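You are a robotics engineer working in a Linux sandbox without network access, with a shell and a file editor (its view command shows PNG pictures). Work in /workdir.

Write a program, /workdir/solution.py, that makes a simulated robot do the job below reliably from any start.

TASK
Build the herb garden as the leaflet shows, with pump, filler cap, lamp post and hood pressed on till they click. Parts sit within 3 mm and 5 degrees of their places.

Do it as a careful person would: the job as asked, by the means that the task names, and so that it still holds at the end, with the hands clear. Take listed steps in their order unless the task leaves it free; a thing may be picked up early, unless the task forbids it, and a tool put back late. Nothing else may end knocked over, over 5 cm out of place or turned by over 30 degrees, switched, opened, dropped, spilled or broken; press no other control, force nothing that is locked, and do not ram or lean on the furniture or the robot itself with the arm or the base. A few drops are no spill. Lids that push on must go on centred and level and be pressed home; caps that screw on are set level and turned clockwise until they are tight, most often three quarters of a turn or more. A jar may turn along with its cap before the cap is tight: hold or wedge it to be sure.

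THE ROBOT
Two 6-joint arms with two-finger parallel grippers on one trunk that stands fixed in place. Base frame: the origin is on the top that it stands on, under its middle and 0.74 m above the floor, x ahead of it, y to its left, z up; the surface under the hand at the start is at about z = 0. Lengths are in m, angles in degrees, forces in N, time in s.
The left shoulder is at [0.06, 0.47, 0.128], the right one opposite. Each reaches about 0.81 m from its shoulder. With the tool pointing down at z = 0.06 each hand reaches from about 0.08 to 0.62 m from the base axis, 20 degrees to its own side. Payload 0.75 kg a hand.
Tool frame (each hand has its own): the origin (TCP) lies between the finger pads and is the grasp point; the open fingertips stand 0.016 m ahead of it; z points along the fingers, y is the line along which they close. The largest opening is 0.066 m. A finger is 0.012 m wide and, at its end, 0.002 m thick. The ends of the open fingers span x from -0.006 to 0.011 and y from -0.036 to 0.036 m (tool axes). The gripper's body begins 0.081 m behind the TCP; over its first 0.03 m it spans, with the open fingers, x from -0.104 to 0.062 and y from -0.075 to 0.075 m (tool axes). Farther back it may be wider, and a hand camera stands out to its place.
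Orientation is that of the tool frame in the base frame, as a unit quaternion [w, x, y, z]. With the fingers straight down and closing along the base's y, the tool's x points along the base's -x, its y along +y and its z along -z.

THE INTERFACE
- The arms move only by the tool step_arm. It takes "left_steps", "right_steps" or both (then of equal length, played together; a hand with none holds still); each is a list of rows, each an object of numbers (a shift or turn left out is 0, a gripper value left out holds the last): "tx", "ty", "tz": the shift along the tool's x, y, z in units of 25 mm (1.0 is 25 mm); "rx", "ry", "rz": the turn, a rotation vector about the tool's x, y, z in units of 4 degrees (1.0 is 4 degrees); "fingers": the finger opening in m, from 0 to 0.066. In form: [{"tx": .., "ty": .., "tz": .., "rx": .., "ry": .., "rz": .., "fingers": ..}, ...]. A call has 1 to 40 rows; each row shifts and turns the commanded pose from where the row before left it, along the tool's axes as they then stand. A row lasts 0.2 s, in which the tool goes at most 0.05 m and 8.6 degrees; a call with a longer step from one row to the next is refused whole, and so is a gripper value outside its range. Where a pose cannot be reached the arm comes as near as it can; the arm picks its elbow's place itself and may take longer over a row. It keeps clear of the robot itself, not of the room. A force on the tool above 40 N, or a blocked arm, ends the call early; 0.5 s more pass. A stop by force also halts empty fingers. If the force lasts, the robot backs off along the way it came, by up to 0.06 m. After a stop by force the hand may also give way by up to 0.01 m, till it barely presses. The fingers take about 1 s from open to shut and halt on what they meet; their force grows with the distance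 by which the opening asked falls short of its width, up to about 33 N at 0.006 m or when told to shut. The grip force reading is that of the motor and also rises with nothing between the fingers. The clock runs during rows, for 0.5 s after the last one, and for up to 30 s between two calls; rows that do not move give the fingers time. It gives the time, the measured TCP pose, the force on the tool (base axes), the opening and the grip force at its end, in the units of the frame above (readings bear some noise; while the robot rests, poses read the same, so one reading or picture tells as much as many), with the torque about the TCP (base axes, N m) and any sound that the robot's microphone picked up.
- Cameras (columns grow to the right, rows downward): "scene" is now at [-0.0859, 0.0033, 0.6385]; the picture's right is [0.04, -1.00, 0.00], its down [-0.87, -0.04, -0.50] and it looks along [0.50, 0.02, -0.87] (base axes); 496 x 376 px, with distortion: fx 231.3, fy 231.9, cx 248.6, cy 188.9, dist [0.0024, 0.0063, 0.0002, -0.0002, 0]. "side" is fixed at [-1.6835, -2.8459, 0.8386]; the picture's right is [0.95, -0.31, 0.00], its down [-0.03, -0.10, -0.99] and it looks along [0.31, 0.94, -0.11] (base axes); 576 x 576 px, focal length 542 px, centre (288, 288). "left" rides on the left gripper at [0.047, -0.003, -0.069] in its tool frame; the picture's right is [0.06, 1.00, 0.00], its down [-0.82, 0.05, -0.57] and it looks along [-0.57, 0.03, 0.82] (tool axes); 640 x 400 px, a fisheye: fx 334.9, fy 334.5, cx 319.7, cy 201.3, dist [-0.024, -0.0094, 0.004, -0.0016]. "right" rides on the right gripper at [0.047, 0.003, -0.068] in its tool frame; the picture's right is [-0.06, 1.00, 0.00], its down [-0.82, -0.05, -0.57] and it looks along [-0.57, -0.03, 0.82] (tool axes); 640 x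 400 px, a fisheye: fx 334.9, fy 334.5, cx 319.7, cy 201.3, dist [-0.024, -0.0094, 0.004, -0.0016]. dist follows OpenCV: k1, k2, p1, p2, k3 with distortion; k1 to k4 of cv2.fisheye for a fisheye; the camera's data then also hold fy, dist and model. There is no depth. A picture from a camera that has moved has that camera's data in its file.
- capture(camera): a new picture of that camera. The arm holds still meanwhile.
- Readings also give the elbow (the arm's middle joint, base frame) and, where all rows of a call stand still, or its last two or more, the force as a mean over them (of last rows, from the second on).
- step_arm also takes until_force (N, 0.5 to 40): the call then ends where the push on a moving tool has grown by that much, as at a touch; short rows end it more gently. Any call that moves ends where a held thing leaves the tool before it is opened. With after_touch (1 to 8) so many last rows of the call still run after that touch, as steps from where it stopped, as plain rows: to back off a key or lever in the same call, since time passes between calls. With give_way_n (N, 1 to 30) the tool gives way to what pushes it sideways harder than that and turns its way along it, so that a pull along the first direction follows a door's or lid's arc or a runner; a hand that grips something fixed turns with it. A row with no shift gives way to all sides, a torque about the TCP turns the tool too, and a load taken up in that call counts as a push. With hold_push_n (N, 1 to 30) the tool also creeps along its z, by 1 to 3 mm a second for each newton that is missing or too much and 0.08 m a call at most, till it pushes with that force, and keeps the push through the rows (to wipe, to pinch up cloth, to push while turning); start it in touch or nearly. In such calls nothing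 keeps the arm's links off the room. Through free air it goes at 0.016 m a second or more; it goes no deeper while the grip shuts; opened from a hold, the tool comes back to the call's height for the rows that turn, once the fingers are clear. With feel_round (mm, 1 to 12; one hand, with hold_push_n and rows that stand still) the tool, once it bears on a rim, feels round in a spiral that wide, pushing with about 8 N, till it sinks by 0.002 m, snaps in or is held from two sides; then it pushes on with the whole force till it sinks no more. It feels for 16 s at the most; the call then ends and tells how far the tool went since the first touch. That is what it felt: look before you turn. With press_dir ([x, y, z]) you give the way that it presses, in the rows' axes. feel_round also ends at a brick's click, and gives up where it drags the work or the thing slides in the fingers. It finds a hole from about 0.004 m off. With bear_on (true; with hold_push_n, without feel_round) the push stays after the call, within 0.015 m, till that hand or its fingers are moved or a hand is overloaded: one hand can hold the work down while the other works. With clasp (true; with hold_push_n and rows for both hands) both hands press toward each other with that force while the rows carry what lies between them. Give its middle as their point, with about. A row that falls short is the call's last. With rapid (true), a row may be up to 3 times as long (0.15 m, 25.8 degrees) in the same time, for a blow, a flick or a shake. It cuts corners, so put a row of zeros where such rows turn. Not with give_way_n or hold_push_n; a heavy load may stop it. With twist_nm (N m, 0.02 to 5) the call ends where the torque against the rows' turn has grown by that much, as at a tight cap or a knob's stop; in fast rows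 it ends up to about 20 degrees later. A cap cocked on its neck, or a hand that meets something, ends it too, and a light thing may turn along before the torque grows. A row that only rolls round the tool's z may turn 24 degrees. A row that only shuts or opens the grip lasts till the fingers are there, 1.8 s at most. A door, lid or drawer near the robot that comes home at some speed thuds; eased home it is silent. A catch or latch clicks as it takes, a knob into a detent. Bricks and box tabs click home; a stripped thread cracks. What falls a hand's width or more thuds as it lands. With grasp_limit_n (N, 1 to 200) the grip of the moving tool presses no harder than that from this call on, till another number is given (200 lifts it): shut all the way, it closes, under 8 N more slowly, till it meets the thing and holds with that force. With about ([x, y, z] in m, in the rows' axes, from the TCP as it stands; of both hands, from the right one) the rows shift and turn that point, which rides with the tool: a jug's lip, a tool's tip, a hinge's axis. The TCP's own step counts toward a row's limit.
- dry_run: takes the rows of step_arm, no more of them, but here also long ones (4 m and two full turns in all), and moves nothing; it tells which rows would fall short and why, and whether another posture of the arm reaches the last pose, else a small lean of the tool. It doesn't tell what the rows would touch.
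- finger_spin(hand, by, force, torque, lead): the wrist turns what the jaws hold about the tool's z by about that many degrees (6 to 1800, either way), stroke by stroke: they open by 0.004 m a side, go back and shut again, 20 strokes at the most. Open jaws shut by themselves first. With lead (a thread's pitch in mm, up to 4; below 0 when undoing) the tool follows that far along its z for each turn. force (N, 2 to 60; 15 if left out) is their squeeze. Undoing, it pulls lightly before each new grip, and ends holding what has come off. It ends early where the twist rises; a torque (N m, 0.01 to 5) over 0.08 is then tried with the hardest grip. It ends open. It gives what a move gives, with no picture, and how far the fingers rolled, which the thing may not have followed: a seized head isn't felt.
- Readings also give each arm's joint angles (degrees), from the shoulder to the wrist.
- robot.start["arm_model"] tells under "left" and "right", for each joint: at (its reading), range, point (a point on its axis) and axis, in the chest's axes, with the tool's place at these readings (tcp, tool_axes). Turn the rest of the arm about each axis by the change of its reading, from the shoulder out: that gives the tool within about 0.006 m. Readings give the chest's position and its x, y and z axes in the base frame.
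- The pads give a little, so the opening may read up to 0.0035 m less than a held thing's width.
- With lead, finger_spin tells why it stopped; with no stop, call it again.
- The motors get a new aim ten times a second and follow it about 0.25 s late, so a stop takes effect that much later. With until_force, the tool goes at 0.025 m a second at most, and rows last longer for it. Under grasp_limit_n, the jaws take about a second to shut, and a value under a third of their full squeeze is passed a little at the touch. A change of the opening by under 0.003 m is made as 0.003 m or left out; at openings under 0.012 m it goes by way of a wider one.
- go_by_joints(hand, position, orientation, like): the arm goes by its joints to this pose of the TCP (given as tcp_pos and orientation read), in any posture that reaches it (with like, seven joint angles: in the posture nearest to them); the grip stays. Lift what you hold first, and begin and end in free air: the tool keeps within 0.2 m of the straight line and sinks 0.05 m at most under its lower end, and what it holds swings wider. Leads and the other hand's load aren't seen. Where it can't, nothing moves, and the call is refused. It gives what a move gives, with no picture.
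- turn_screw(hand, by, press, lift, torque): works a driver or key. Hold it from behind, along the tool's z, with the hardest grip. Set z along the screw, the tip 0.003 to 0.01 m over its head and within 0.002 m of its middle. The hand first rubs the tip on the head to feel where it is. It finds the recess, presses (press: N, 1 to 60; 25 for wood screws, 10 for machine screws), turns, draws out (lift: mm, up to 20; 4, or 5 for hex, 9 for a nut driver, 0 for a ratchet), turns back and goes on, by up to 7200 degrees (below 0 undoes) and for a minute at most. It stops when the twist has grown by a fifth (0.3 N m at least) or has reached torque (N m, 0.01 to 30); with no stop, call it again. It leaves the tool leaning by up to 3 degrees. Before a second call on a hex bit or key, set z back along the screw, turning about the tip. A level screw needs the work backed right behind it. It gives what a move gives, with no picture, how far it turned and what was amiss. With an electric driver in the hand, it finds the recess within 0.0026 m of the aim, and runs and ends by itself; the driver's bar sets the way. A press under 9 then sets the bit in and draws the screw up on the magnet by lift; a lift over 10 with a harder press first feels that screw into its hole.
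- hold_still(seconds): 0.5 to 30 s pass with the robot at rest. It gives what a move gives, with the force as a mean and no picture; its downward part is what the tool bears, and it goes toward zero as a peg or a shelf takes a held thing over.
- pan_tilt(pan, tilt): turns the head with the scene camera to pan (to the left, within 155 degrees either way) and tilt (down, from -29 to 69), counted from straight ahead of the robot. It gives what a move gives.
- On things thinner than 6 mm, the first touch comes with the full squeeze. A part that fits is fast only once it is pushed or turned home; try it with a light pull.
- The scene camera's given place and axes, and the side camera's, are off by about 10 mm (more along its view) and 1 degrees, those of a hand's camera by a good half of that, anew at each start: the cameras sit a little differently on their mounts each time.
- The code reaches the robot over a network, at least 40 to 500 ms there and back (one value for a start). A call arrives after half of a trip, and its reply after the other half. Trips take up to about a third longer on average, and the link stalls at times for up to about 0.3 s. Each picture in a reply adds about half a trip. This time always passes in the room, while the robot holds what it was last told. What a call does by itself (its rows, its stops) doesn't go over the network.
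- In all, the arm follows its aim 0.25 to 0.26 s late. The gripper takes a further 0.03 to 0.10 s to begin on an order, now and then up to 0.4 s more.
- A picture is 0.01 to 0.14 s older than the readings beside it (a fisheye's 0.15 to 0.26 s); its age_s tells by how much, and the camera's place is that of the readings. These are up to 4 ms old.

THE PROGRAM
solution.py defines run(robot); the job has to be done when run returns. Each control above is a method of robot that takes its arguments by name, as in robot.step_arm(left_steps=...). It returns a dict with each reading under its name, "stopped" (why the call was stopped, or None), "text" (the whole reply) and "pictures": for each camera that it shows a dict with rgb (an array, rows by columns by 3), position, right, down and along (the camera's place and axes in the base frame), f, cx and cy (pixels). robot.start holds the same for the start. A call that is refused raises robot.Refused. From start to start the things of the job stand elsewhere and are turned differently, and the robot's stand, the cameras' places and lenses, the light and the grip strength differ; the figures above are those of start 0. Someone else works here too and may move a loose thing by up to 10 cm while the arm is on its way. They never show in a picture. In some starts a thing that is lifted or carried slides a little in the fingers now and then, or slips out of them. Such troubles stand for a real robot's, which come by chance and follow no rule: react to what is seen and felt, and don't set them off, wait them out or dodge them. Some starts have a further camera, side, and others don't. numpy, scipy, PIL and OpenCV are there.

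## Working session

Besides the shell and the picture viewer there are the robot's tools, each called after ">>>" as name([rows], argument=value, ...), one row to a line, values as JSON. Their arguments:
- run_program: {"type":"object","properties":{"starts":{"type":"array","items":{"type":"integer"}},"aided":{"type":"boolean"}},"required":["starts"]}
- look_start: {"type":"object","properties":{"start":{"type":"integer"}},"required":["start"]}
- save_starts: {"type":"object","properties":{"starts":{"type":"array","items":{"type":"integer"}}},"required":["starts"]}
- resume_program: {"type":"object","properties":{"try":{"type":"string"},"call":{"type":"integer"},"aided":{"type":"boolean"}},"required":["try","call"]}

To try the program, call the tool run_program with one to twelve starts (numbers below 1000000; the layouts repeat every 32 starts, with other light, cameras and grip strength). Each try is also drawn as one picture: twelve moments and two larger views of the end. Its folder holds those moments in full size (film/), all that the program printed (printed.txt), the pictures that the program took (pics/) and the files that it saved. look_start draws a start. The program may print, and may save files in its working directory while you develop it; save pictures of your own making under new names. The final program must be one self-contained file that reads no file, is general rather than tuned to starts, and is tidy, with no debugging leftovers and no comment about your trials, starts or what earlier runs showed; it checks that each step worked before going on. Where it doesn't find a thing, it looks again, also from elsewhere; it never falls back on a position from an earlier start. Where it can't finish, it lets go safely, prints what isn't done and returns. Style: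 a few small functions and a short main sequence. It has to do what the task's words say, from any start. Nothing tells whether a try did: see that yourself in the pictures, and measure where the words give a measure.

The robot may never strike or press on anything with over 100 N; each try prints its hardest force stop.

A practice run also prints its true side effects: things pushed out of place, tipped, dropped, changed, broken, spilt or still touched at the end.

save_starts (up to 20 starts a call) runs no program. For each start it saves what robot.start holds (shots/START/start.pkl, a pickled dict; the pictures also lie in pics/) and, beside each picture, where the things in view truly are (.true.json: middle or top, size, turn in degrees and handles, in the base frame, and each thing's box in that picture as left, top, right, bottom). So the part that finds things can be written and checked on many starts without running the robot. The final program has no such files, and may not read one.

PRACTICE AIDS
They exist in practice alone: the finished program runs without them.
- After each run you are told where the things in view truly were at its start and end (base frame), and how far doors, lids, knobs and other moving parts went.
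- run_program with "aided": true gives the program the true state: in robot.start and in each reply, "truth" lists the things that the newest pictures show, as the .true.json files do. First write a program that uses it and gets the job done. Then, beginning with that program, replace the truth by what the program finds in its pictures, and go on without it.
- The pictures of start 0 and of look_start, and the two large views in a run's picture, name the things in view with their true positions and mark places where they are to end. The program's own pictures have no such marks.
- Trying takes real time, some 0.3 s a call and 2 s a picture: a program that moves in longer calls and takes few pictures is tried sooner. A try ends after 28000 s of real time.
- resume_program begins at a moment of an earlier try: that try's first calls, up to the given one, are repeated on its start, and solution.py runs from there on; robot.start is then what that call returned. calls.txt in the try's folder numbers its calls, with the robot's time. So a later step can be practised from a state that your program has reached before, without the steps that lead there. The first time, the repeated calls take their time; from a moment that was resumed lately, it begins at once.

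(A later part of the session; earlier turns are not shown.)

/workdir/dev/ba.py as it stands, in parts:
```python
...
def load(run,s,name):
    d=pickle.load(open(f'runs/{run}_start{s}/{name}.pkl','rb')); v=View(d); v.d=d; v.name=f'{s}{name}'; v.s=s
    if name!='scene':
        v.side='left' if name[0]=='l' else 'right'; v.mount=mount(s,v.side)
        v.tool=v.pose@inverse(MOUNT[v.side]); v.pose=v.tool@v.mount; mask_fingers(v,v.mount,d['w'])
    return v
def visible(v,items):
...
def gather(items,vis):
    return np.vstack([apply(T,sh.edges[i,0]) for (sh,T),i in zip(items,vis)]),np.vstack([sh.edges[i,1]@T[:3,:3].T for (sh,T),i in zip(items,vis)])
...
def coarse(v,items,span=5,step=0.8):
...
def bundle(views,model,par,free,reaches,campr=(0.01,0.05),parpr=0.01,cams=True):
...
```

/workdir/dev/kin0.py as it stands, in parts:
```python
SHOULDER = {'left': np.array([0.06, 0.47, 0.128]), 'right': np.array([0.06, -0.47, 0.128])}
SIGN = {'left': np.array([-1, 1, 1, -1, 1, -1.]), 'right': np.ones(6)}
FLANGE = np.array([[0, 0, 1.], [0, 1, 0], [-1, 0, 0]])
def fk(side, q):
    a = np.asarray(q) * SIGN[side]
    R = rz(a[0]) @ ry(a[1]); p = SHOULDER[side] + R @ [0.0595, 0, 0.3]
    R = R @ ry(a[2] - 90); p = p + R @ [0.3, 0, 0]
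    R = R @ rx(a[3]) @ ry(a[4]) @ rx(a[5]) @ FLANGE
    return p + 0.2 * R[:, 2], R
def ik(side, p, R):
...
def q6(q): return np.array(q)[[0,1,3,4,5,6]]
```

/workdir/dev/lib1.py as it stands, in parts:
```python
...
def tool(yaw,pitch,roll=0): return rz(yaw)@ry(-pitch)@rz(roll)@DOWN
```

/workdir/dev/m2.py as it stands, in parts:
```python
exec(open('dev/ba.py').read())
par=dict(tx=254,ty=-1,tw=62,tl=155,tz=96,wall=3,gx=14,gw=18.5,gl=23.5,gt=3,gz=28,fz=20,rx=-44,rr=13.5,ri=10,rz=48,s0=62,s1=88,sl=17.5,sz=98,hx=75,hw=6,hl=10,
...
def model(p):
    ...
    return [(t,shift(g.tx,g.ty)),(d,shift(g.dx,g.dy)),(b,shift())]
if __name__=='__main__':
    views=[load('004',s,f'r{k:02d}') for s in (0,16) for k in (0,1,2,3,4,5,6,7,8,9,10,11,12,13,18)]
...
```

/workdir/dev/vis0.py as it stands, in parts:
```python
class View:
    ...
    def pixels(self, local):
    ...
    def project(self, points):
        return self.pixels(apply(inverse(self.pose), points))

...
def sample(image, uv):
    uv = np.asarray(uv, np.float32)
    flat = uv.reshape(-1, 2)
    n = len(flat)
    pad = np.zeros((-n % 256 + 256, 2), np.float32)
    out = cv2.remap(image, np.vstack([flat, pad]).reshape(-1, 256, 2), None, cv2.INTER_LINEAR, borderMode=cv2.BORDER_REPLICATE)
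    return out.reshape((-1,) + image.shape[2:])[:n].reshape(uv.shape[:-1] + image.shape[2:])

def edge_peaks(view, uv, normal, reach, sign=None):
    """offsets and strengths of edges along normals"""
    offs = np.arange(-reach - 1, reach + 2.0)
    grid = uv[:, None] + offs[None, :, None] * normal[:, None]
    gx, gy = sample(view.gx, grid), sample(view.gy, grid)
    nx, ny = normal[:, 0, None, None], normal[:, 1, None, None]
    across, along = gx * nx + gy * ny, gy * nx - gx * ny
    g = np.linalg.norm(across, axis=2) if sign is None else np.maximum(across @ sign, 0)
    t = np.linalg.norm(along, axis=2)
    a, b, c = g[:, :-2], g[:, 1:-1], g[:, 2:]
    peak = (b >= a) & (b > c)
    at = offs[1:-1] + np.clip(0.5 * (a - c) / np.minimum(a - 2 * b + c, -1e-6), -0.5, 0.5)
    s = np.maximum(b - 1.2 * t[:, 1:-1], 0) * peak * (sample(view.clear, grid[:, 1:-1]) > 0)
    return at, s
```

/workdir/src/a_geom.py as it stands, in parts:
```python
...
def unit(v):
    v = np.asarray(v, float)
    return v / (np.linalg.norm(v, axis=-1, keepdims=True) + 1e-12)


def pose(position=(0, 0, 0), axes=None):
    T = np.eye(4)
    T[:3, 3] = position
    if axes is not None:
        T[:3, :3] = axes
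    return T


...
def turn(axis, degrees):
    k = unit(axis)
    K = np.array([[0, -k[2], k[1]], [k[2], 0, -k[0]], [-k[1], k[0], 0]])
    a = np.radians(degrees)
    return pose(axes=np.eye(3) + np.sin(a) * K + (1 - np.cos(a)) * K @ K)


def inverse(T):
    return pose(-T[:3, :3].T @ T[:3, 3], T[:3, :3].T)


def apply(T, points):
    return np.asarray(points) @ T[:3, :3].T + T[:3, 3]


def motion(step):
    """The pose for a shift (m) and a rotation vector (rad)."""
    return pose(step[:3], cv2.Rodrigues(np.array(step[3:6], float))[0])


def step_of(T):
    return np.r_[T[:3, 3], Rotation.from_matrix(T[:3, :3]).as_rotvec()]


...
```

View /workdir/tmp/a.png

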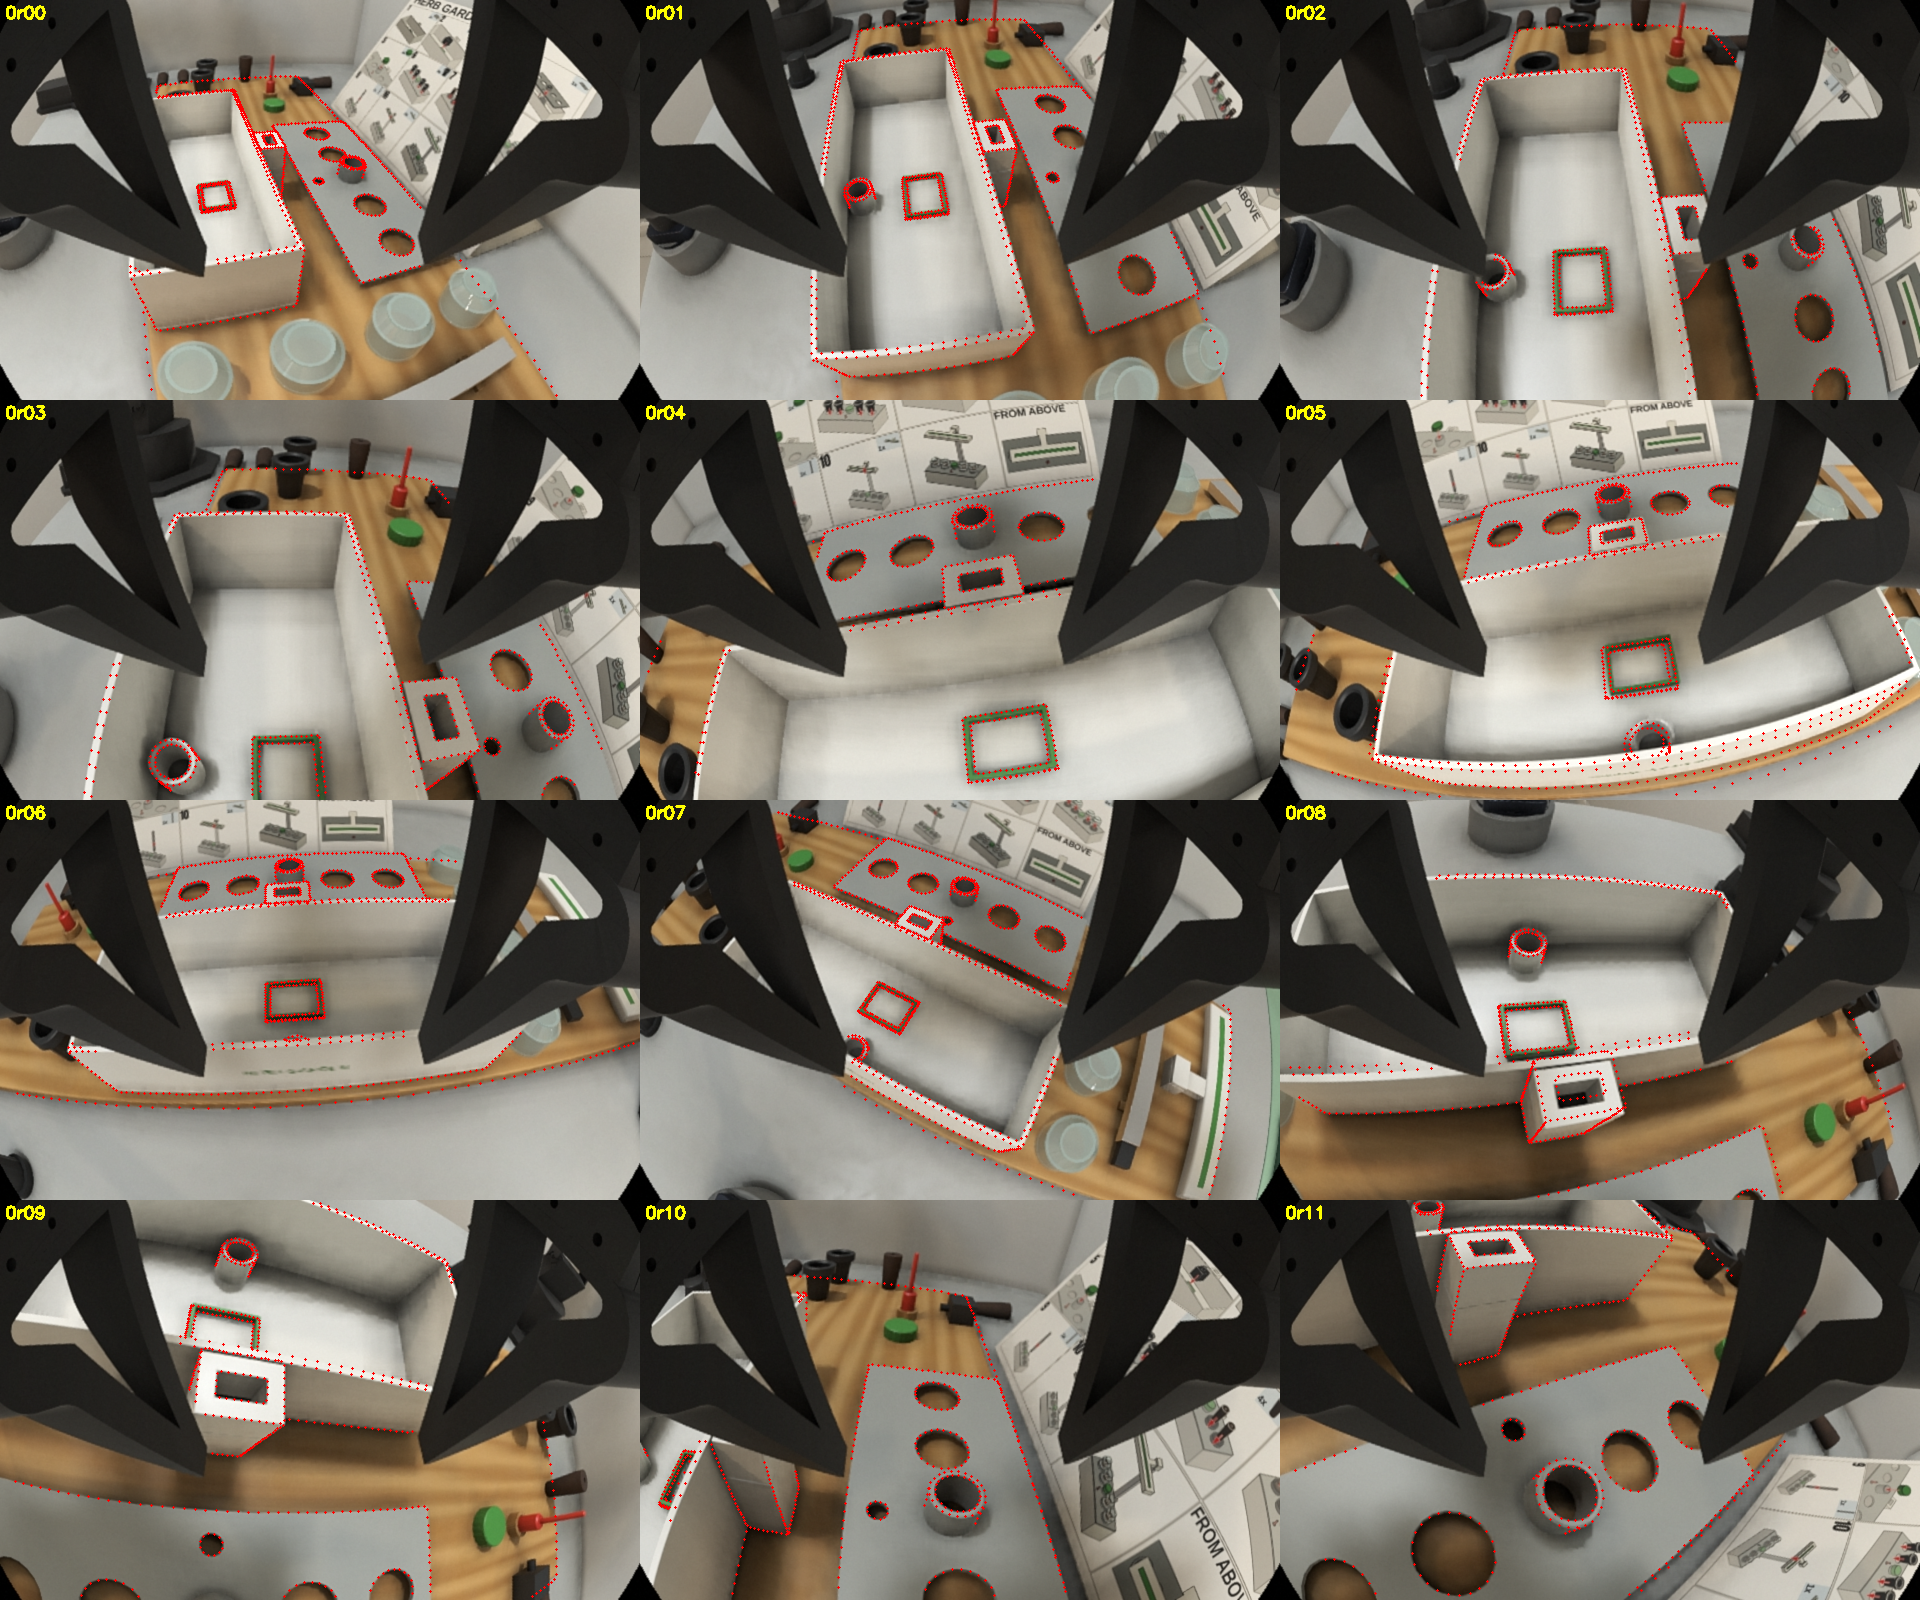

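```bash
cd /workdir; cat > dev/m3.py <<'EOF'
__name__='x'
exec(open('dev/m2.py').read())
from scipy.spatial.transform import Rotation as Rot
def rz(d): return turn(Z,d)[:3,:3]
def ry(d): return turn(Y,d)[:3,:3]
def rx(d): return turn(X,d)[:3,:3]
exec(open('dev/kin0.py').read())
par,_=pickle.load(open('tmp/m2.pkl','rb')); par['fz']=20
items=model(par); out={}; allv=[]
for s in (0,4,16):
  for a in 'rl':
    for k in range(20):
        v=load('004',s,f'{a}{k:02d}'); p0=v.pose; best=None
        for dz in (0,0.01,-0.01):
          for dr in (0,0.01,-0.01):
            v.pose=pose(np.r_[unit(p0[:2,3]-SHOULDER[v.side][:2])*dr,dz])@p0; coarse(v,items,span=6,step=1); 
            sys.stdout=open('/dev/null','w'); bundle([v],lambda p:items,par,[],[10,7,5,3,2]); sys.stdout=sys.__stdout__
            if best is None or v.q[1]>best[0][1]: best=(v.q,v.pose)
            if best[0][1]>0.74: break
          if best[0][1]>0.74: break
        v.q,v.pose=best; T=v.pose@inverse(v.mount); out[v.name]=(v.q,v.pose,v.tool,q6(v.d['q']),v.mount)
        q=ik(v.side,T[:3,3],T[:3,:3]); q0=ik(v.side,v.tool[:3,3],v.tool[:3,:3])
        if v.q[1]>0.66 and v.q[0]>300 and q is not None and q0 is not None: print(v.name,(q0*SIGN[v.side]).round(0),'dq',((q-q0)*SIGN[v.side]).round(1),'dp',((T-v.tool)[:3,3]*1000).round(0))
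pickle.dump(out,open('tmp/m3.pkl','wb'))
EOF
time python3 dev/m3.py | tr -s ' ' | sed 's/\. / /g; s/\.\]/]/g'
```

```text
0r00 [ 45 -19 116 -1 68 -29] dq [ 1.7 -1.2 0.3 -0 -1.7 3 ] dp [-5 9 6]
0r01 [ 56 5 90 -1 85 -29] dq [ 1 -0.6 0.6 0.8 -2.7 2 ] dp [-5 11 1]
0r02 [ 62 24 69 -1 88 -28] dq [ 0.7 -0.5 0.6 0.9 -2.6 1.7] dp [-5 10 1]
0r04 [65 27 70 -2 74 66] dq [ 0.4 -0.4 0.4 0.9 -2.4 1.6] dp [-3 9 3]
0r07 [ 70 17 65 -1 111 40] dq [ 0.8 -0.4 0.6 1 -3 1.9] dp [-6 10 -2]
0r08 [ 59 24 73 -0 69 -111] dq [ 0.7 -0.7 0.8 0.6 -2.4 1.8] dp [-5 8 4]
0r09 [ 57 24 80 1 49 -123] dq [ 0.7 -0.8 0.9 -0 -2.5 2.2] dp [-4 7 6]
0r10 [ 50 26 72 -0 62 -41] dq [ 0.6 -1.2 2 0.3 -3.7 1.7] dp [-3 7 4]
0r11 [ 51 31 72 -1 53 -99] dq [ 0.4 -0.9 1.3 0.7 -2.8 1.7] dp [-3 7 5]
0r13 [ 30 19 72 -0 91 -81] dq [ 0.5 -2 2.8 0.9 -3.8 1.5] dp [-2 7 1]
0r14 [ 18 19 82 -1 91 -92] dq [ 0 -1.7 2.8 1.5 -4 0.8] dp [-1 5 -3]
0r15 [ 22 6 83 0 113 -58] dq [ 0.5 -1.6 1.3 1 -2.7 1.4] dp [-1 6 1]
0l01 [-56 6 89 0 86 29] dq [-1.5 1.2 -1.4 4.5 1.9 -0.6] dp [4 3 0]
0l02 [-62 24 68 0 89 28] dq [-1.1 1.4 -1.9 4.1 2.3 -0.2] dp [ 4 2 -1]
0l03 [-65 27 69 1 74 25] dq [-1.1 1.2 -1.6 4.2 2.1 -0.2] dp [ 3 2 -2]
0l04 [-65 27 69 1 74 -65] dq [-1 1.1 -1.4 4.3 1.9 -0 ] dp [ 5 3 -2]
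0l07 [-70 17 64 1 111 -40] dq [-1.1 1 -0.9 4.4 1.4 -0.1] dp [ 6 2 -1]
0l08 [-59 24 72 0 69 111] dq [-1.2 1.1 -1.5 4.3 2.4 -0.3] dp [ 2 3 -3]
0l09 [-57 24 80 -2 49 124] dq [-1.1 0.7 -0.7 4.2 1.6 -0.3] dp [-1 2 -5]
0l10 [-50 27 71 0 62 41] dq [-1.4 1.2 -1.6 4.5 2 -0.6] dp [ 1 0 -3]
0l11 [-51 31 71 1 54 99] dq [-1.2 1.3 -2.1 4.3 2.9 -0.2] dp [-0 0 -3]
0l13 [-30 20 71 -0 91 80] dq [-1.6 1.6 -2.5 4.2 2.9 -0.6] dp [2 2 1]
4r00 [ 45 -20 117 0 67 -30] dq [-0.7 2.9 -0.5 -0.4 -1.5 0.2] dp [ 11 4 -11]
4r01 [ 56 4 90 -0 85 -29] dq [-0.6 2.3 -0.2 -0.5 -1 0.5] dp [ 9 3 -14]
4r03 [ 65 25 71 -1 73 -25] dq [-0.7 3 -2.5 -0.4 0.5 0.4] dp [ 10 5 -13]
4r08 [ 59 23 73 0 68 -111] dq [ 0.4 2.6 -1.7 -0.2 0.8 1.3] dp [ 0 6 -14]
4r09 [ 57 23 80 2 48 -124] dq [ 0.4 3.2 -3.2 -0.1 2.2 1.3] dp [ 1 8 -13]
4r10 [ 49 25 73 0 62 -41] dq [-0.2 3.3 -3.1 -0.4 0.4 0.7] dp [ 10 7 -13]
4r11 [ 50 30 72 -0 52 -99] dq [ 0.2 3.6 -4.2 0.3 2.1 0.9] dp [ 4 9 -12]
4r13 [ 29 19 72 1 90 -81] dq [ 0.4 2.8 -1.6 -0.2 0.4 1.4] dp [ 5 6 -14]
4r14 [ 17 18 83 1 90 -93] dq [ 0.7 2.1 -0.5 -0.2 -0 1.8] dp [ 1 5 -13]
4r15 [ 21 5 83 1 112 -59] dq [ 0.6 1.4 0.1 -0.8 -0.2 1.9] dp [ 2 2 -8]
4l07 [-70 17 65 0 111 -40] dq [ 1.7 -1.8 2 -5.5 -2.1 -1.8] dp [-7 -1 2]
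4l08 [-59 24 72 0 69 111] dq [ 1.4 -1.6 1.9 -5.1 -1.5 -2.1] dp [-5 0 5]
4l09 [-57 23 80 -1 49 124] dq [ 1.2 -2.1 2.8 -4.6 -2.6 -2.5] dp [-2 4 6]
4l10 [-49 26 71 -0 62 41] dq [ 1.5 -2.1 3.2 -5.1 -3.1 -1.9] dp [-3 1 5]
4l13 [-29 20 71 -0 91 81] dq [ 1.8 -1.3 1.3 -5.4 -1.3 -1.8] dp [-3 -3 4]
4l15 [-22 6 82 -1 113 58] dq [ 1.6 -1.3 0.5 -5.1 -0.6 -2.3] dp [-5 -6 5]
16r00 [ 44 -19 116 0 67 -30] dq [ 1.2 0.4 -1.2 -2.7 1.9 1.9] dp [ 1 -3 4]
16r01 [ 55 4 90 0 85 -30] dq [ 0.8 0.8 -1.3 -2.3 1.6 1.6] dp [ 2 -1 2]
16r02 [ 62 23 69 -0 87 -28] dq [ 0.6 1 -1.7 -2.1 1.9 1.4] dp [ 2 -0 1]
16r03 [ 65 26 70 -1 74 -24] dq [ 0.6 0.8 -1.6 -2.1 1.8 1.3] dp [ 2 -1 1]
16r04 [65 26 70 -1 74 65] dq [ 0.5 0.7 -1.5 -2.2 1.8 1.3] dp [ 3 -1 1]
16r05 [71 22 71 -1 78 71] dq [ 0.4 0.9 -1.5 -2.2 1.8 1.2] dp [ 4 -1 1]
16r06 [77 22 67 -1 92 77] dq [ 0.3 0.9 -1.7 -2.2 1.9 1.1] dp [ 5 -1 2]
16r07 [ 70 17 65 -0 110 40] dq [ 0.4 1 -1.5 -2.3 1.5 1.2] dp [ 4 -1 1]
16r08 [ 59 23 72 0 69 -111] dq [ 0.6 0.8 -1.5 -2 2.2 1.2] dp [ 1 -2 0]
16r09 [ 57 23 80 2 49 -124] dq [ 0.6 0.6 -1.2 -2.1 2 1.2] dp [-1 -1 -2]
16r10 [ 49 26 72 0 62 -41] dq [ 0.8 0.5 -0.7 -2.4 0.9 1.5] dp [-0 -0 -1]
16r11 [ 51 30 71 -0 53 -99] dq [ 0.5 0.9 -1.7 -1.9 2.3 1 ] dp [-0 -0 -1]
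16r13 [ 29 19 71 1 91 -80] dq [ 1 0.2 -0.5 -2.3 1.1 1.7] dp [-2 -1 1]
16r15 [ 21 6 82 1 113 -59] dq [ 1.3 0.5 -1.6 -2.3 2.1 2.2] dp [-1 -1 6]
16l00 [-45 -19 116 0 68 30] dq [ 0.7 1.3 -1.5 0.4 2.8 1 ] dp [ 2 5 -0]
16l01 [-55 5 88 0 86 30] dq [ 0.9 1.2 -1.8 0.2 3.1 1.2] dp [4 6 1]
16l07 [-70 17 65 1 110 -40] dq [ 1 0.8 -1 0.7 2.5 1.4] dp [7 7 1]
16l08 [-59 23 73 0 68 111] dq [ 0.8 1 -1.8 0.2 3.6 1.1] dp [ 4 8 -1]
16l09 [-57 23 80 -1 48 123] dq [ 0.6 1 -1.6 0.5 3.5 0.9] dp [ 4 7 -4]
16l10 [-50 26 72 0 62 41] dq [ 0.7 1.4 -2.4 -0 3.4 1 ] dp [ 4 5 -2]
16l11 [-51 30 72 1 53 99] dq [ 0.3 1.8 -3.5 0.8 5 0.9] dp [ 4 5 -2]
16l13 [-30 19 71 -0 91 80] dq [ 0.1 1.6 -2.7 0.5 3.6 0.3] dp [0 3 2]
real	2m13.740s
user	2m14.713s
sys	0m6.358s
```

```bash
cd /workdir; cat > dev/m4.py <<'EOF'
__name__='x'
exec(open('dev/m2.py').read())
def rz(d): return turn(Z,d)[:3,:3]
def ry(d): return turn(Y,d)[:3,:3]
def rx(d): return turn(X,d)[:3,:3]
exec(open('dev/kin0.py').read())
from scipy.optimize import least_squares
def ikf(side,T,q):
    q=np.array(q,float)
    return least_squares(lambda q:step_of(inverse(T)@pose(*fk(side,q)))*[1,1,1,.3,.3,.3],q).x
def torques(side,q):
    a=np.radians(q*SIGN[side]); p,R=fk(side,q)
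    e=np.sin(a[1]+0.196)*0.306; f=0.3*np.cos(a[1]+a[2]-np.pi/2); out=rz(np.degrees(a[0]))
    h=(out.T@R[:,2])*0.12
    return np.array([0,(e*2+f*1.2+h[0]*0.8),(f*1.2+h[0]*.8)*1.5,-h[1]*5,h[0]*5,0])
PRI=dict(off=[3]*6,base=[.003]*3+[.005]*3,mount=[.001]*3+[.008]*3,sag=[0,2,2,1,1,0],link=[.002]*3)
def cam(side,q,mnt,x):
    off,base,mo,sag,link=x[:6],x[6:12],x[12:18],x[18:24],x[24:27]
    a=q*SIGN[side]+off+sag*torques(side,q)
    R = rz(a[0]) @ ry(a[1]); p = R @ [0.0595, 0, 0.3+link[0]]
    R = R @ ry(a[2] - 90); p = p + R @ [0.3+link[1], 0, 0]
    R = R @ rx(a[3]) @ ry(a[4]) @ rx(a[5]) @ FLANGE
    return pose(SHOULDER[side])@motion(base)@pose(p+(0.2+link[2])*R[:,2],R)@motion(mo)@mnt
def fitarm(side,data,use):
    sig=np.concatenate([np.array(PRI[k],float)*(k in use) for k in PRI])
    def res(z,raw=False):
        r=np.array([step_of(inverse(cam(side,q,m,z*sig))@P) for q,m,P in data])
        return r if raw else np.r_[(r/np.array([.001]*3+[.004]*3)).ravel(),z]
    z=least_squares(res,np.zeros(len(sig)),loss='soft_l1').x; r=res(z,True)
    return z*sig,r
if 1:
  out=pickle.load(open('tmp/m3.pkl','rb')); par,_=pickle.load(open('tmp/m2.pkl','rb')); par['fz']=20
  views=[]
  for s in (0,4,16):
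    for a in 'rl':
        side='left' if a=='l' else 'right'
        vs=[load('004',s,f'{a}{k:02d}') for k in range(20)]
        for v in vs: v.qq=ikf(side,v.tool,q6(v.d['q']))
        data=[(v.qq,v.mount,out[v.name][1]) for v in vs if out[v.name][0][1]>0.66 and out[v.name][0][0]>300]
        x,r=fitarm(side,data,('off','base'))
        for v in vs: v.pose=cam(side,v.qq,v.mount,x)
        views+=vs
  bundle(views,model,par,[],[6,4,3])
  free=[k for k in par if k not in ('dx','dy','dw','dl','nz','dt','bz','fz')]
  good=[v for v in views if v.q[1]>0.5 and v.q[0]>200]; print(len(good))
  bundle(good,model,par,free,[4,3,3,2,2,2])
  pickle.dump((par,{v.name:(v.q,v.pose,v.qq,v.mount) for v in views}),open('tmp/m4.pkl','wb'))
  for s in (0,4,16):
    for side in ('right','left'):
        data=[(v.qq,v.mount,v.pose) for v in good if v.s==s and v.side==side and v.q[0]>330]
        for use in (('off',),('off','mount'),('off','mount','sag'),('off','mount','base'),('off','mount','base','sag','link')):
            x,r=fitarm(side,data,use); print(s,side,len(data),len(use),use[-1],'rms mm',(r[:,:3].std(0)*1000).round(1),'deg',np.degrees(r[:,3:].std(0)))
        print('    off',x[:6],'base',x[6:12]*[1000,1000,1000,57,57,57],'mount',x[12:18]*[1000,1000,1000,57,57,57],'sag',x[19:23],'link',x[24:]*1000)
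EOF
time python3 dev/m4.py | tr -s ' '
```

```text
med 0.52 
81
med 0.28 tx=255.7 ty=-1.0 tw=61.8 tl=154.7 tz=89.6 wall=3.9 gx=15.9 gw=19.1 gl=24.1 gt=4.6 gz=24.2 rx=-42.6 rr=12.8 ri=9.3 rz=43.4 s0=61.5 s1=88.9 sl=17.9 sz=89.8 hx=75.9 hw=5.4 hl=10.4 dz=27.1 h1=56.0 h2=117.9 hr=19.3 hx0=-0.1 nr=16.1 ni=12.7 fx=-43.0 fr=6.4 bx0=182.3 bx1=509.2 by0=-439.9 by1=424.7
0 right 14 1 off rms mm [1.7 1.7 1.6] deg [0.29 0.2 0.16]
0 right 14 2 mount rms mm [1.7 1.4 1.4] deg [0.28 0.19 0.15]
0 right 14 3 sag rms mm [1.6 1.3 1.2] deg [0.31 0.19 0.15]
0 right 14 3 base rms mm [0.4 0.8 0.8] deg [0.18 0.07 0.07]
0 right 14 5 link rms mm [0.3 0.7 0.7] deg [0.18 0.08 0.08]
 off [-0.38 0.15 -0.55 0.95 -2.79 0.63] base [-8.32 2.05 -0.26 -0.24 -0.27 -0. ] mount [-0.62 0.37 0.01 0.03 -0.15 0.01] sag [-0.03 0.76 0.04 -0.11] link [-0.14 -2.5 0.03]
0 left 14 1 off rms mm [1.3 1.9 1.2] deg [0.16 0.11 0.13]
0 left 14 2 mount rms mm [1.2 2. 1. ] deg [0.16 0.11 0.13]
0 left 14 3 sag rms mm [1.2 2.1 1. ] deg [0.16 0.1 0.12]
0 left 14 3 base rms mm [0.4 1.1 0.7] deg [0.17 0.08 0.06]
0 left 14 5 link rms mm [0.4 1. 0.7] deg [0.16 0.07 0.06]
 off [-1.26 0.03 -0.04 4.03 1.29 -0.43] base [ 3.68 -2.39 -0.3 0.74 -0.23 -0.01] mount [-0.95 -0.3 -0.13 0.08 -0.15 -0.01] sag [-0.1 -0.02 -0.06 -0.11] link [-0.28 -0.77 -0.55]
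4 right 3 1 off rms mm [1.1 1.3 0.8] deg [0.18 0.06 0.08]
4 right 3 2 mount rms mm [1.1 1. 0.7] deg [0.19 0.03 0.08]
4 right 3 3 sag rms mm [0.9 0.9 0.7] deg [0.2 0.03 0.08]
4 right 3 3 base rms mm [1. 0.9 0.6] deg [0.18 0.02 0.08]
4 right 3 5 link rms mm [0.6 0.8 0.6] deg [0.19 0.03 0.07]
 off [ 0.72 0.82 1.25 -0.55 -1.25 1.74] base [ 0.52 1.41 -0.99 0.12 0.01 0.01] mount [ 0.16 -0.7 0.35 -0.01 -0.11 0.04] sag [ 0.34 -0.5 0.02 -0.34] link [0.38 0.59 1.74]
4 left 15 1 off rms mm [0.6 1.1 1.2] deg [0.13 0.08 0.06]
4 left 15 2 mount rms mm [0.6 1. 1.1] deg [0.13 0.08 0.06]
4 left 15 3 sag rms mm [0.5 1. 0.8] deg [0.15 0.06 0.06]
4 left 15 3 base rms mm [0.3 0.5 0.6] deg [0.14 0.07 0.06]
4 left 15 5 link rms mm [0.3 0.5 0.4] deg [0.14 0.07 0.06]
 off [ 1.63 -0.9 0.53 -5.25 -1.85 -1.84] base [-2.89 2.45 -0.04 0.04 -0.03 0.01] mount [-0.7 -0.28 -0.02 0.04 -0.12 -0.04] sag [ 0.29 0.47 -0. -0.15] link [-0.48 -1.83 -0.09]
16 right 15 1 off rms mm [1.3 1.3 0.9] deg [0.16 0.16 0.13]
16 right 15 2 mount rms mm [1. 1.4 0.8] deg [0.15 0.16 0.12]
16 right 15 3 sag rms mm [1. 1.4 0.8] deg [0.16 0.14 0.11]
16 right 15 3 base rms mm [0.4 1. 0.9] deg [0.16 0.09 0.08]
16 right 15 5 link rms mm [0.4 1. 0.9] deg [0.17 0.09 0.09]
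 off [ 0.51 -0.33 -0.04 -2.23 0.89 1.22] base [ 1.07 3.13 0.27 -0.4 0.03 0. ] mount [-0.86 0.28 0. 0.06 -0.25 0.03] sag [0.16 0.04 0.01 0.12] link [-0.36 -1.01 0.01]
16 left 14 1 off rms mm [1.1 2.5 1.2] deg [0.28 0.12 0.06]
16 left 14 2 mount rms mm [0.9 2.5 1.1] deg [0.27 0.12 0.05]
16 left 14 3 sag rms mm [0.9 2.5 1. ] deg [0.27 0.12 0.06]
16 left 14 3 base rms mm [0.4 1.1 0.8] deg [0.19 0.08 0.05]
16 left 14 5 link rms mm [0.4 1.1 0.8] deg [0.19 0.08 0.05]
 off [ 0.01 -0.15 0.27 0.29 2.43 0.24] base [ 9.2 -1.48 -0.2 0.25 -0.01 0. ] mount [-0.94 -0.21 -0.05 0.07 -0.14 0.01] sag [-0.01 -0.38 -0.01 0.06] link [-0.31 -0.89 -0.21]
real	1m14.772s
user	1m20.549s
sys	0m1.615s
```

```bash
cd /workdir; cat > dev/m5.py <<'EOF'
src=open('dev/m4.py').read().split('if 1:')[0]; exec(src)
def normal_eq(v,items,alt,reach):
    vis=visible(v,items); P,T=gather(items,vis)
    uv,nn=uvn(v,P,T); at,s=edge_peaks(v,uv,nn,reach)
    k=np.argmax(np.minimum(s,10)*np.exp(-(at/reach*1.5)**2),1); ii=np.arange(len(k)); d=at[ii,k]; s=s[ii,k]
    W=(s>2)*np.minimum(s/8,1)/(1+(d/(reach/4))**2)
    J=[((v.project(gather(a,vis)[0])-uv)*nn).sum(1)/1e-3 for a in alt]; L=apply(inverse(v.pose),P)
    J+=[((v.pixels(apply(inverse(motion(1e-6*e)),L))-uv)*nn).sum(1)/1e-6 for e in np.eye(6)]
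    J=np.array(J).T; v.q=(len(P),round(float(((np.abs(d)<1)&(s>2)).mean()),2))
    return J.T@(J*W[:,None]),J.T@(W*d)
def joint(views,model,par,free,arms,reaches,use=('off','mount','base','sag')):
    sig=np.concatenate([np.array(PRI[k],float)*(k in use) for k in PRI]); keys=list(arms); m=len(free); A=len(sig)
    for reach in reaches:
        items=model(par); alt=[model({**par,k:par[k]+1e-3}) for k in free]
        n=m+A*len(keys)+6*len(views); H=np.zeros((n,n)); g=np.zeros(n)
        for i,v in enumerate(views):
            c=m+A*len(keys)+6*i+np.arange(6); idx=np.r_[np.arange(m),c]
            try:
                h,gg=normal_eq(v,items,alt,reach); H[np.ix_(idx,idx)]+=h*0.5; g[idx]+=gg*0.5
            except Exception as e: pass
            z=arms[v.s,v.side]; f=lambda z:step_of(inverse(v.pose)@cam(v.side,v.qq,v.mount,z*sig))
            r=f(z); J=np.array([(f(z+1e-4*e)-r)/1e-4 if sg else r*0 for e,sg in zip(np.eye(A),sig)]+list(-np.eye(6))).T
            w=1/np.array([.0007]*3+[.002]*3); idx=np.r_[m+A*keys.index((v.s,v.side))+np.arange(A),c]; v.res=r
            H[np.ix_(idx,idx)]+=(J*w[:,None]).T@(J*w[:,None]); g[idx]-=(J*w[:,None]).T@(r*w)
        for j,k in enumerate(keys):
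            idx=m+A*j+np.arange(A); H[idx,idx]+=1; g[idx]-=arms[k]
        H[np.arange(m),np.arange(m)]+=1/5**2
        d=np.linalg.solve(H,g)
        for k,x in zip(free,d): par[k]+=x
        for j,k in enumerate(keys): arms[k]=arms[k]+d[m+A*j:][:A]
        for i,v in enumerate(views): v.pose=v.pose@motion(d[m+A*len(keys)+6*i:][:6])
        print(reach,np.mean([v.q[1] for v in views]).round(3),np.array([v.res for v in views]).std(0)*[1000,1000,1000,57,57,57],' '.join('%s=%.1f'%(k,par[k]) for k in free if reach==reaches[-1] or k in('tz','dz','gz')))
    return sig
if len(sys.argv)>1:
  par,out=pickle.load(open('tmp/m4.pkl','rb')); views=[]; arms={}
  sig=np.concatenate([np.array(PRI[k],float)*(k in ('off','mount','base','sag')) for k in PRI])
  for s in (0,4,16):
    for a in 'rl':
        vs=[load('004',s,f'{a}{k:02d}') for k in range(20)]
        for v in vs: v.q,v.pose,v.qq,_=out[v.name]
        if s==4 and a=='r':
            o3=pickle.load(open('tmp/m3.pkl','rb')); data=[(v.qq,v.mount,o3[v.name][1]) for v in vs if o3[v.name][0][1]>0.66 and o3[v.name][0][0]>300]
        else: data=[(v.qq,v.mount,v.pose) for v in vs if v.q[1]>0.6 and v.q[0]>300]
        x,r=fitarm(vs[0].side,data,('off','mount','base')); arms[s,vs[0].side]=x/np.where(sig>0,sig,1)
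        for v in vs: v.pose=cam(v.side,v.qq,v.mount,x)
        views+=vs
  free=[k for k in par if k not in ('dx','dy','dw','dl','nz','dt','bz','fz')]
  joint(views,model,par,free,arms,[6,5,4,4,3,3,3,2.01,2])
  for k,z in arms.items():
    x=z*sig; print(k,'off',x[:6],'base',x[6:12]*[1000,1000,1000,57,57,57],'mount',x[12:18]*[1000,1000,1000,57,57,57],'sag',x[19:23])
  print([(v.name,v.q[1]) for v in views if v.q[1]<0.55])
  pickle.dump((par,{v.name:(v.q,v.pose,v.qq,v.mount) for v in views},arms),open('tmp/m5.pkl','wb'))
  for mode in ('cam','tcp','q'):
    rr=[]
    for (s,side) in arms:
        vs=[v for v in views if v.s==s and v.side==side and v.q[0]>330 and v.q[1]>0.55]
        qs=[v.qq if mode=='cam' else q6(v.d['q']) if mode=='q' else ikf(side,pose(v.d['p'],v.d['R']),v.qq) for v in vs]
        rr.append(fitarm(side,[(q,v.mount,v.pose) for q,v in zip(qs,vs)],('off','mount','base','sag'))[1])
    print(mode,np.vstack(rr).std(0)*[1000,1000,1000,57,57,57])
EOF
sed -i 's/offs = np.arange(-reach - 1, reach + 2.0)/offs = np.arange(-int(reach) - 1, int(reach) + 2.0)/' dev/vis0.py; time python3 dev/m5.py go | tr -s ' '
```

```text
6 0.607 [0. 0. 0. 0. 0. 0.] tz=89.7 gz=24.1 dz=27.2
5 0.695 [0.31 0.37 0.38 0.05 0.04 0.05] tz=89.7 gz=24.0 dz=27.3
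4 0.722 [0.35 0.46 0.45 0.06 0.05 0.06] tz=89.7 gz=23.9 dz=27.3
4 0.731 [0.35 0.46 0.45 0.06 0.05 0.07] tz=89.7 gz=23.9 dz=27.3
3 0.738 [0.36 0.46 0.44 0.06 0.05 0.07] tz=89.7 gz=23.9 dz=27.2
3 0.741 [0.36 0.42 0.42 0.05 0.05 0.06] tz=89.6 gz=23.9 dz=27.2
3 0.743 [0.36 0.4 0.43 0.05 0.04 0.06] tz=89.6 gz=23.8 dz=27.1
2.01 0.744 [0.36 0.39 0.43 0.05 0.04 0.05] tz=89.6 gz=23.9 dz=27.1
2 0.74 [0.33 0.36 0.39 0.05 0.04 0.04] tx=255.7 ty=-1.0 tw=61.8 tl=154.8 tz=89.6 wall=3.9 gx=15.9 gw=19.2 gl=24.1 gt=4.7 gz=23.9 rx=-42.6 rr=12.8 ri=9.3 rz=43.6 s0=61.6 s1=88.9 sl=17.9 sz=89.8 hx=76.0 hw=5.4 hl=10.4 dz=27.1 h1=56.0 h2=118.0 hr=19.3 hx0=-0.1 nr=16.0 ni=12.8 fx=-43.0 fr=6.4 bx0=182.7 bx1=508.9 by0=-439.8 by1=427.2
(0, 'right') off [-0.4 -0.39 0.62 1.05 -3.03 0.61] base [-8.43 1.5 0.08 -0.21 -0.32 -0. ] mount [-0.74 0.33 0.21 -0.01 -0.15 0.01] sag [ 0.21 -0.17 -0.04 0.05]
(0, 'left') off [-1.27 -0.1 0.47 3.93 1.36 -0.43] base [ 4.55 -2.74 -1.21 0.48 -0.41 -0.01] mount [-1.03 -0.43 -0.2 0.04 -0.13 -0.01] sag [ 0.06 -0.46 -0.17 0.19]
(4, 'right') off [-0.07 -0.76 1.11 -0.7 1.05 0.97] base [ 4.01 4.11 -8.6 -0.36 0.01 -0. ] mount [-5.25 -5.54 5.82 -0.06 -0.66 0.02] sag [ 0.43 -1.21 -0.19 -0.96]
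(4, 'left') off [ 1.78 -1.09 1.12 -5.32 -2.06 -1.67] base [-4.49 2.65 0.46 0.06 -0.02 0.02] mount [-0.72 0.03 -0.18 0.03 -0.16 -0.04] sag [ 0.29 0.14 -0.1 -0. ]
(16, 'right') off [ 0.51 -0.58 0.42 -2.18 0.61 1.26] base [ 1.1 2.9 1.38 -0.44 0.02 0. ] mount [-0.71 0.14 -0.03 0.02 -0.27 0.03] sag [ 0.3 0.02 -0.06 -0.04]
(16, 'left') off [-0.08 -0.23 0.46 0.23 2.59 0.16] base [10.32 -0.9 -1.83 0.15 -0.1 -0. ] mount [-1.09 -0.43 -0.57 0.09 -0.14 0. ] sag [ 0.03 -0.58 -0.11 0.02]
[('0r19', 0.13), ('0l19', 0.47), ('4r05', 0.5), ('4r16', 0.2), ('4r17', 0.29), ('4r18', 0.48), ('4r19', 0.03), ('4l19', 0.48), ('16r16', 0.48), ('16r19', 0.13), ('16l19', 0.53)]
cam [0.23 0.23 0.22 0.04 0.03 0.04]
tcp [0.26 0.28 0.23 0.07 0.05 0.06]
q [0.28 0.32 0.31 0.05 0.06 0.06]
real	1m45.207s
user	2m12.818s
sys	0m1.880s
```

```bash
cd /workdir
cat > dev/crops.py <<'EOF'
exec(open('dev/ba.py').read())
par,out,arms=pickle.load(open('tmp/m5.pkl','rb'))
def allviews(s):
    vs=[]
    for a in 'rl':
        for k in range(20):
            v=load('004',s,f'{a}{k:02d}'); v.q,v.pose,_,_=out[v.name]; vs.append(v)
    return vs
def truth(s): return json.load(open(f'shots/{s}/pics/000_scene.true.json'))['things']
import json
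def crops(vs,P,r,n,size=240,gamma=0.7):
    c=[]
    for v in vs:
        L=apply(inverse(v.pose),P); u=v.project(P)
        if L[2]>0 and sample(v.clear,u[None])[0] and 15<u[1]<385: c.append((np.linalg.norm(L),v,u))
    c.sort(key=lambda x:x[0]); ims=[]
    for d,v,u in c[:n]:
        h=r/d*335; k=size/2/h; M=np.array([[-k,0,size/2+k*u[0]],[0,-k,size/2+k*u[1]]])
        im=cv2.warpAffine(v.rgb[:,:,::-1],M,(size,size),flags=cv2.INTER_CUBIC); im=(255*(im/255.)**gamma).astype(np.uint8); cv2.putText(im,v.name,(3,14),0,0.45,(0,255,255),1); ims.append(im)
    while len(ims)<n: ims.append(np.zeros((size,size,3),np.uint8))
    return np.hstack(ims)
if __name__=='__main__':
    v0=allviews(0); v4=allviews(4); v16=allviews(16)
    rows=[crops(v0+v4,np.array([.411,.299,.06]),.06,8),crops(v0,np.array([.478,.315,.031]),.04,8),crops(v4,np.array([.445,.248,.031]),.04,8),crops(v4,np.array([.197,.199,.042]),.045,8),crops(v0,np.array([.094,.288,.026]),.045,8),crops(v0,np.array([.305,-.211,.036]),.045,8),crops(v0,np.array([.36,-.355,.03]),.05,8)]
    cv2.imwrite('tmp/a.png',np.vstack(rows))
EOF
python3 dev/crops.py
```

```text
(no output)
```

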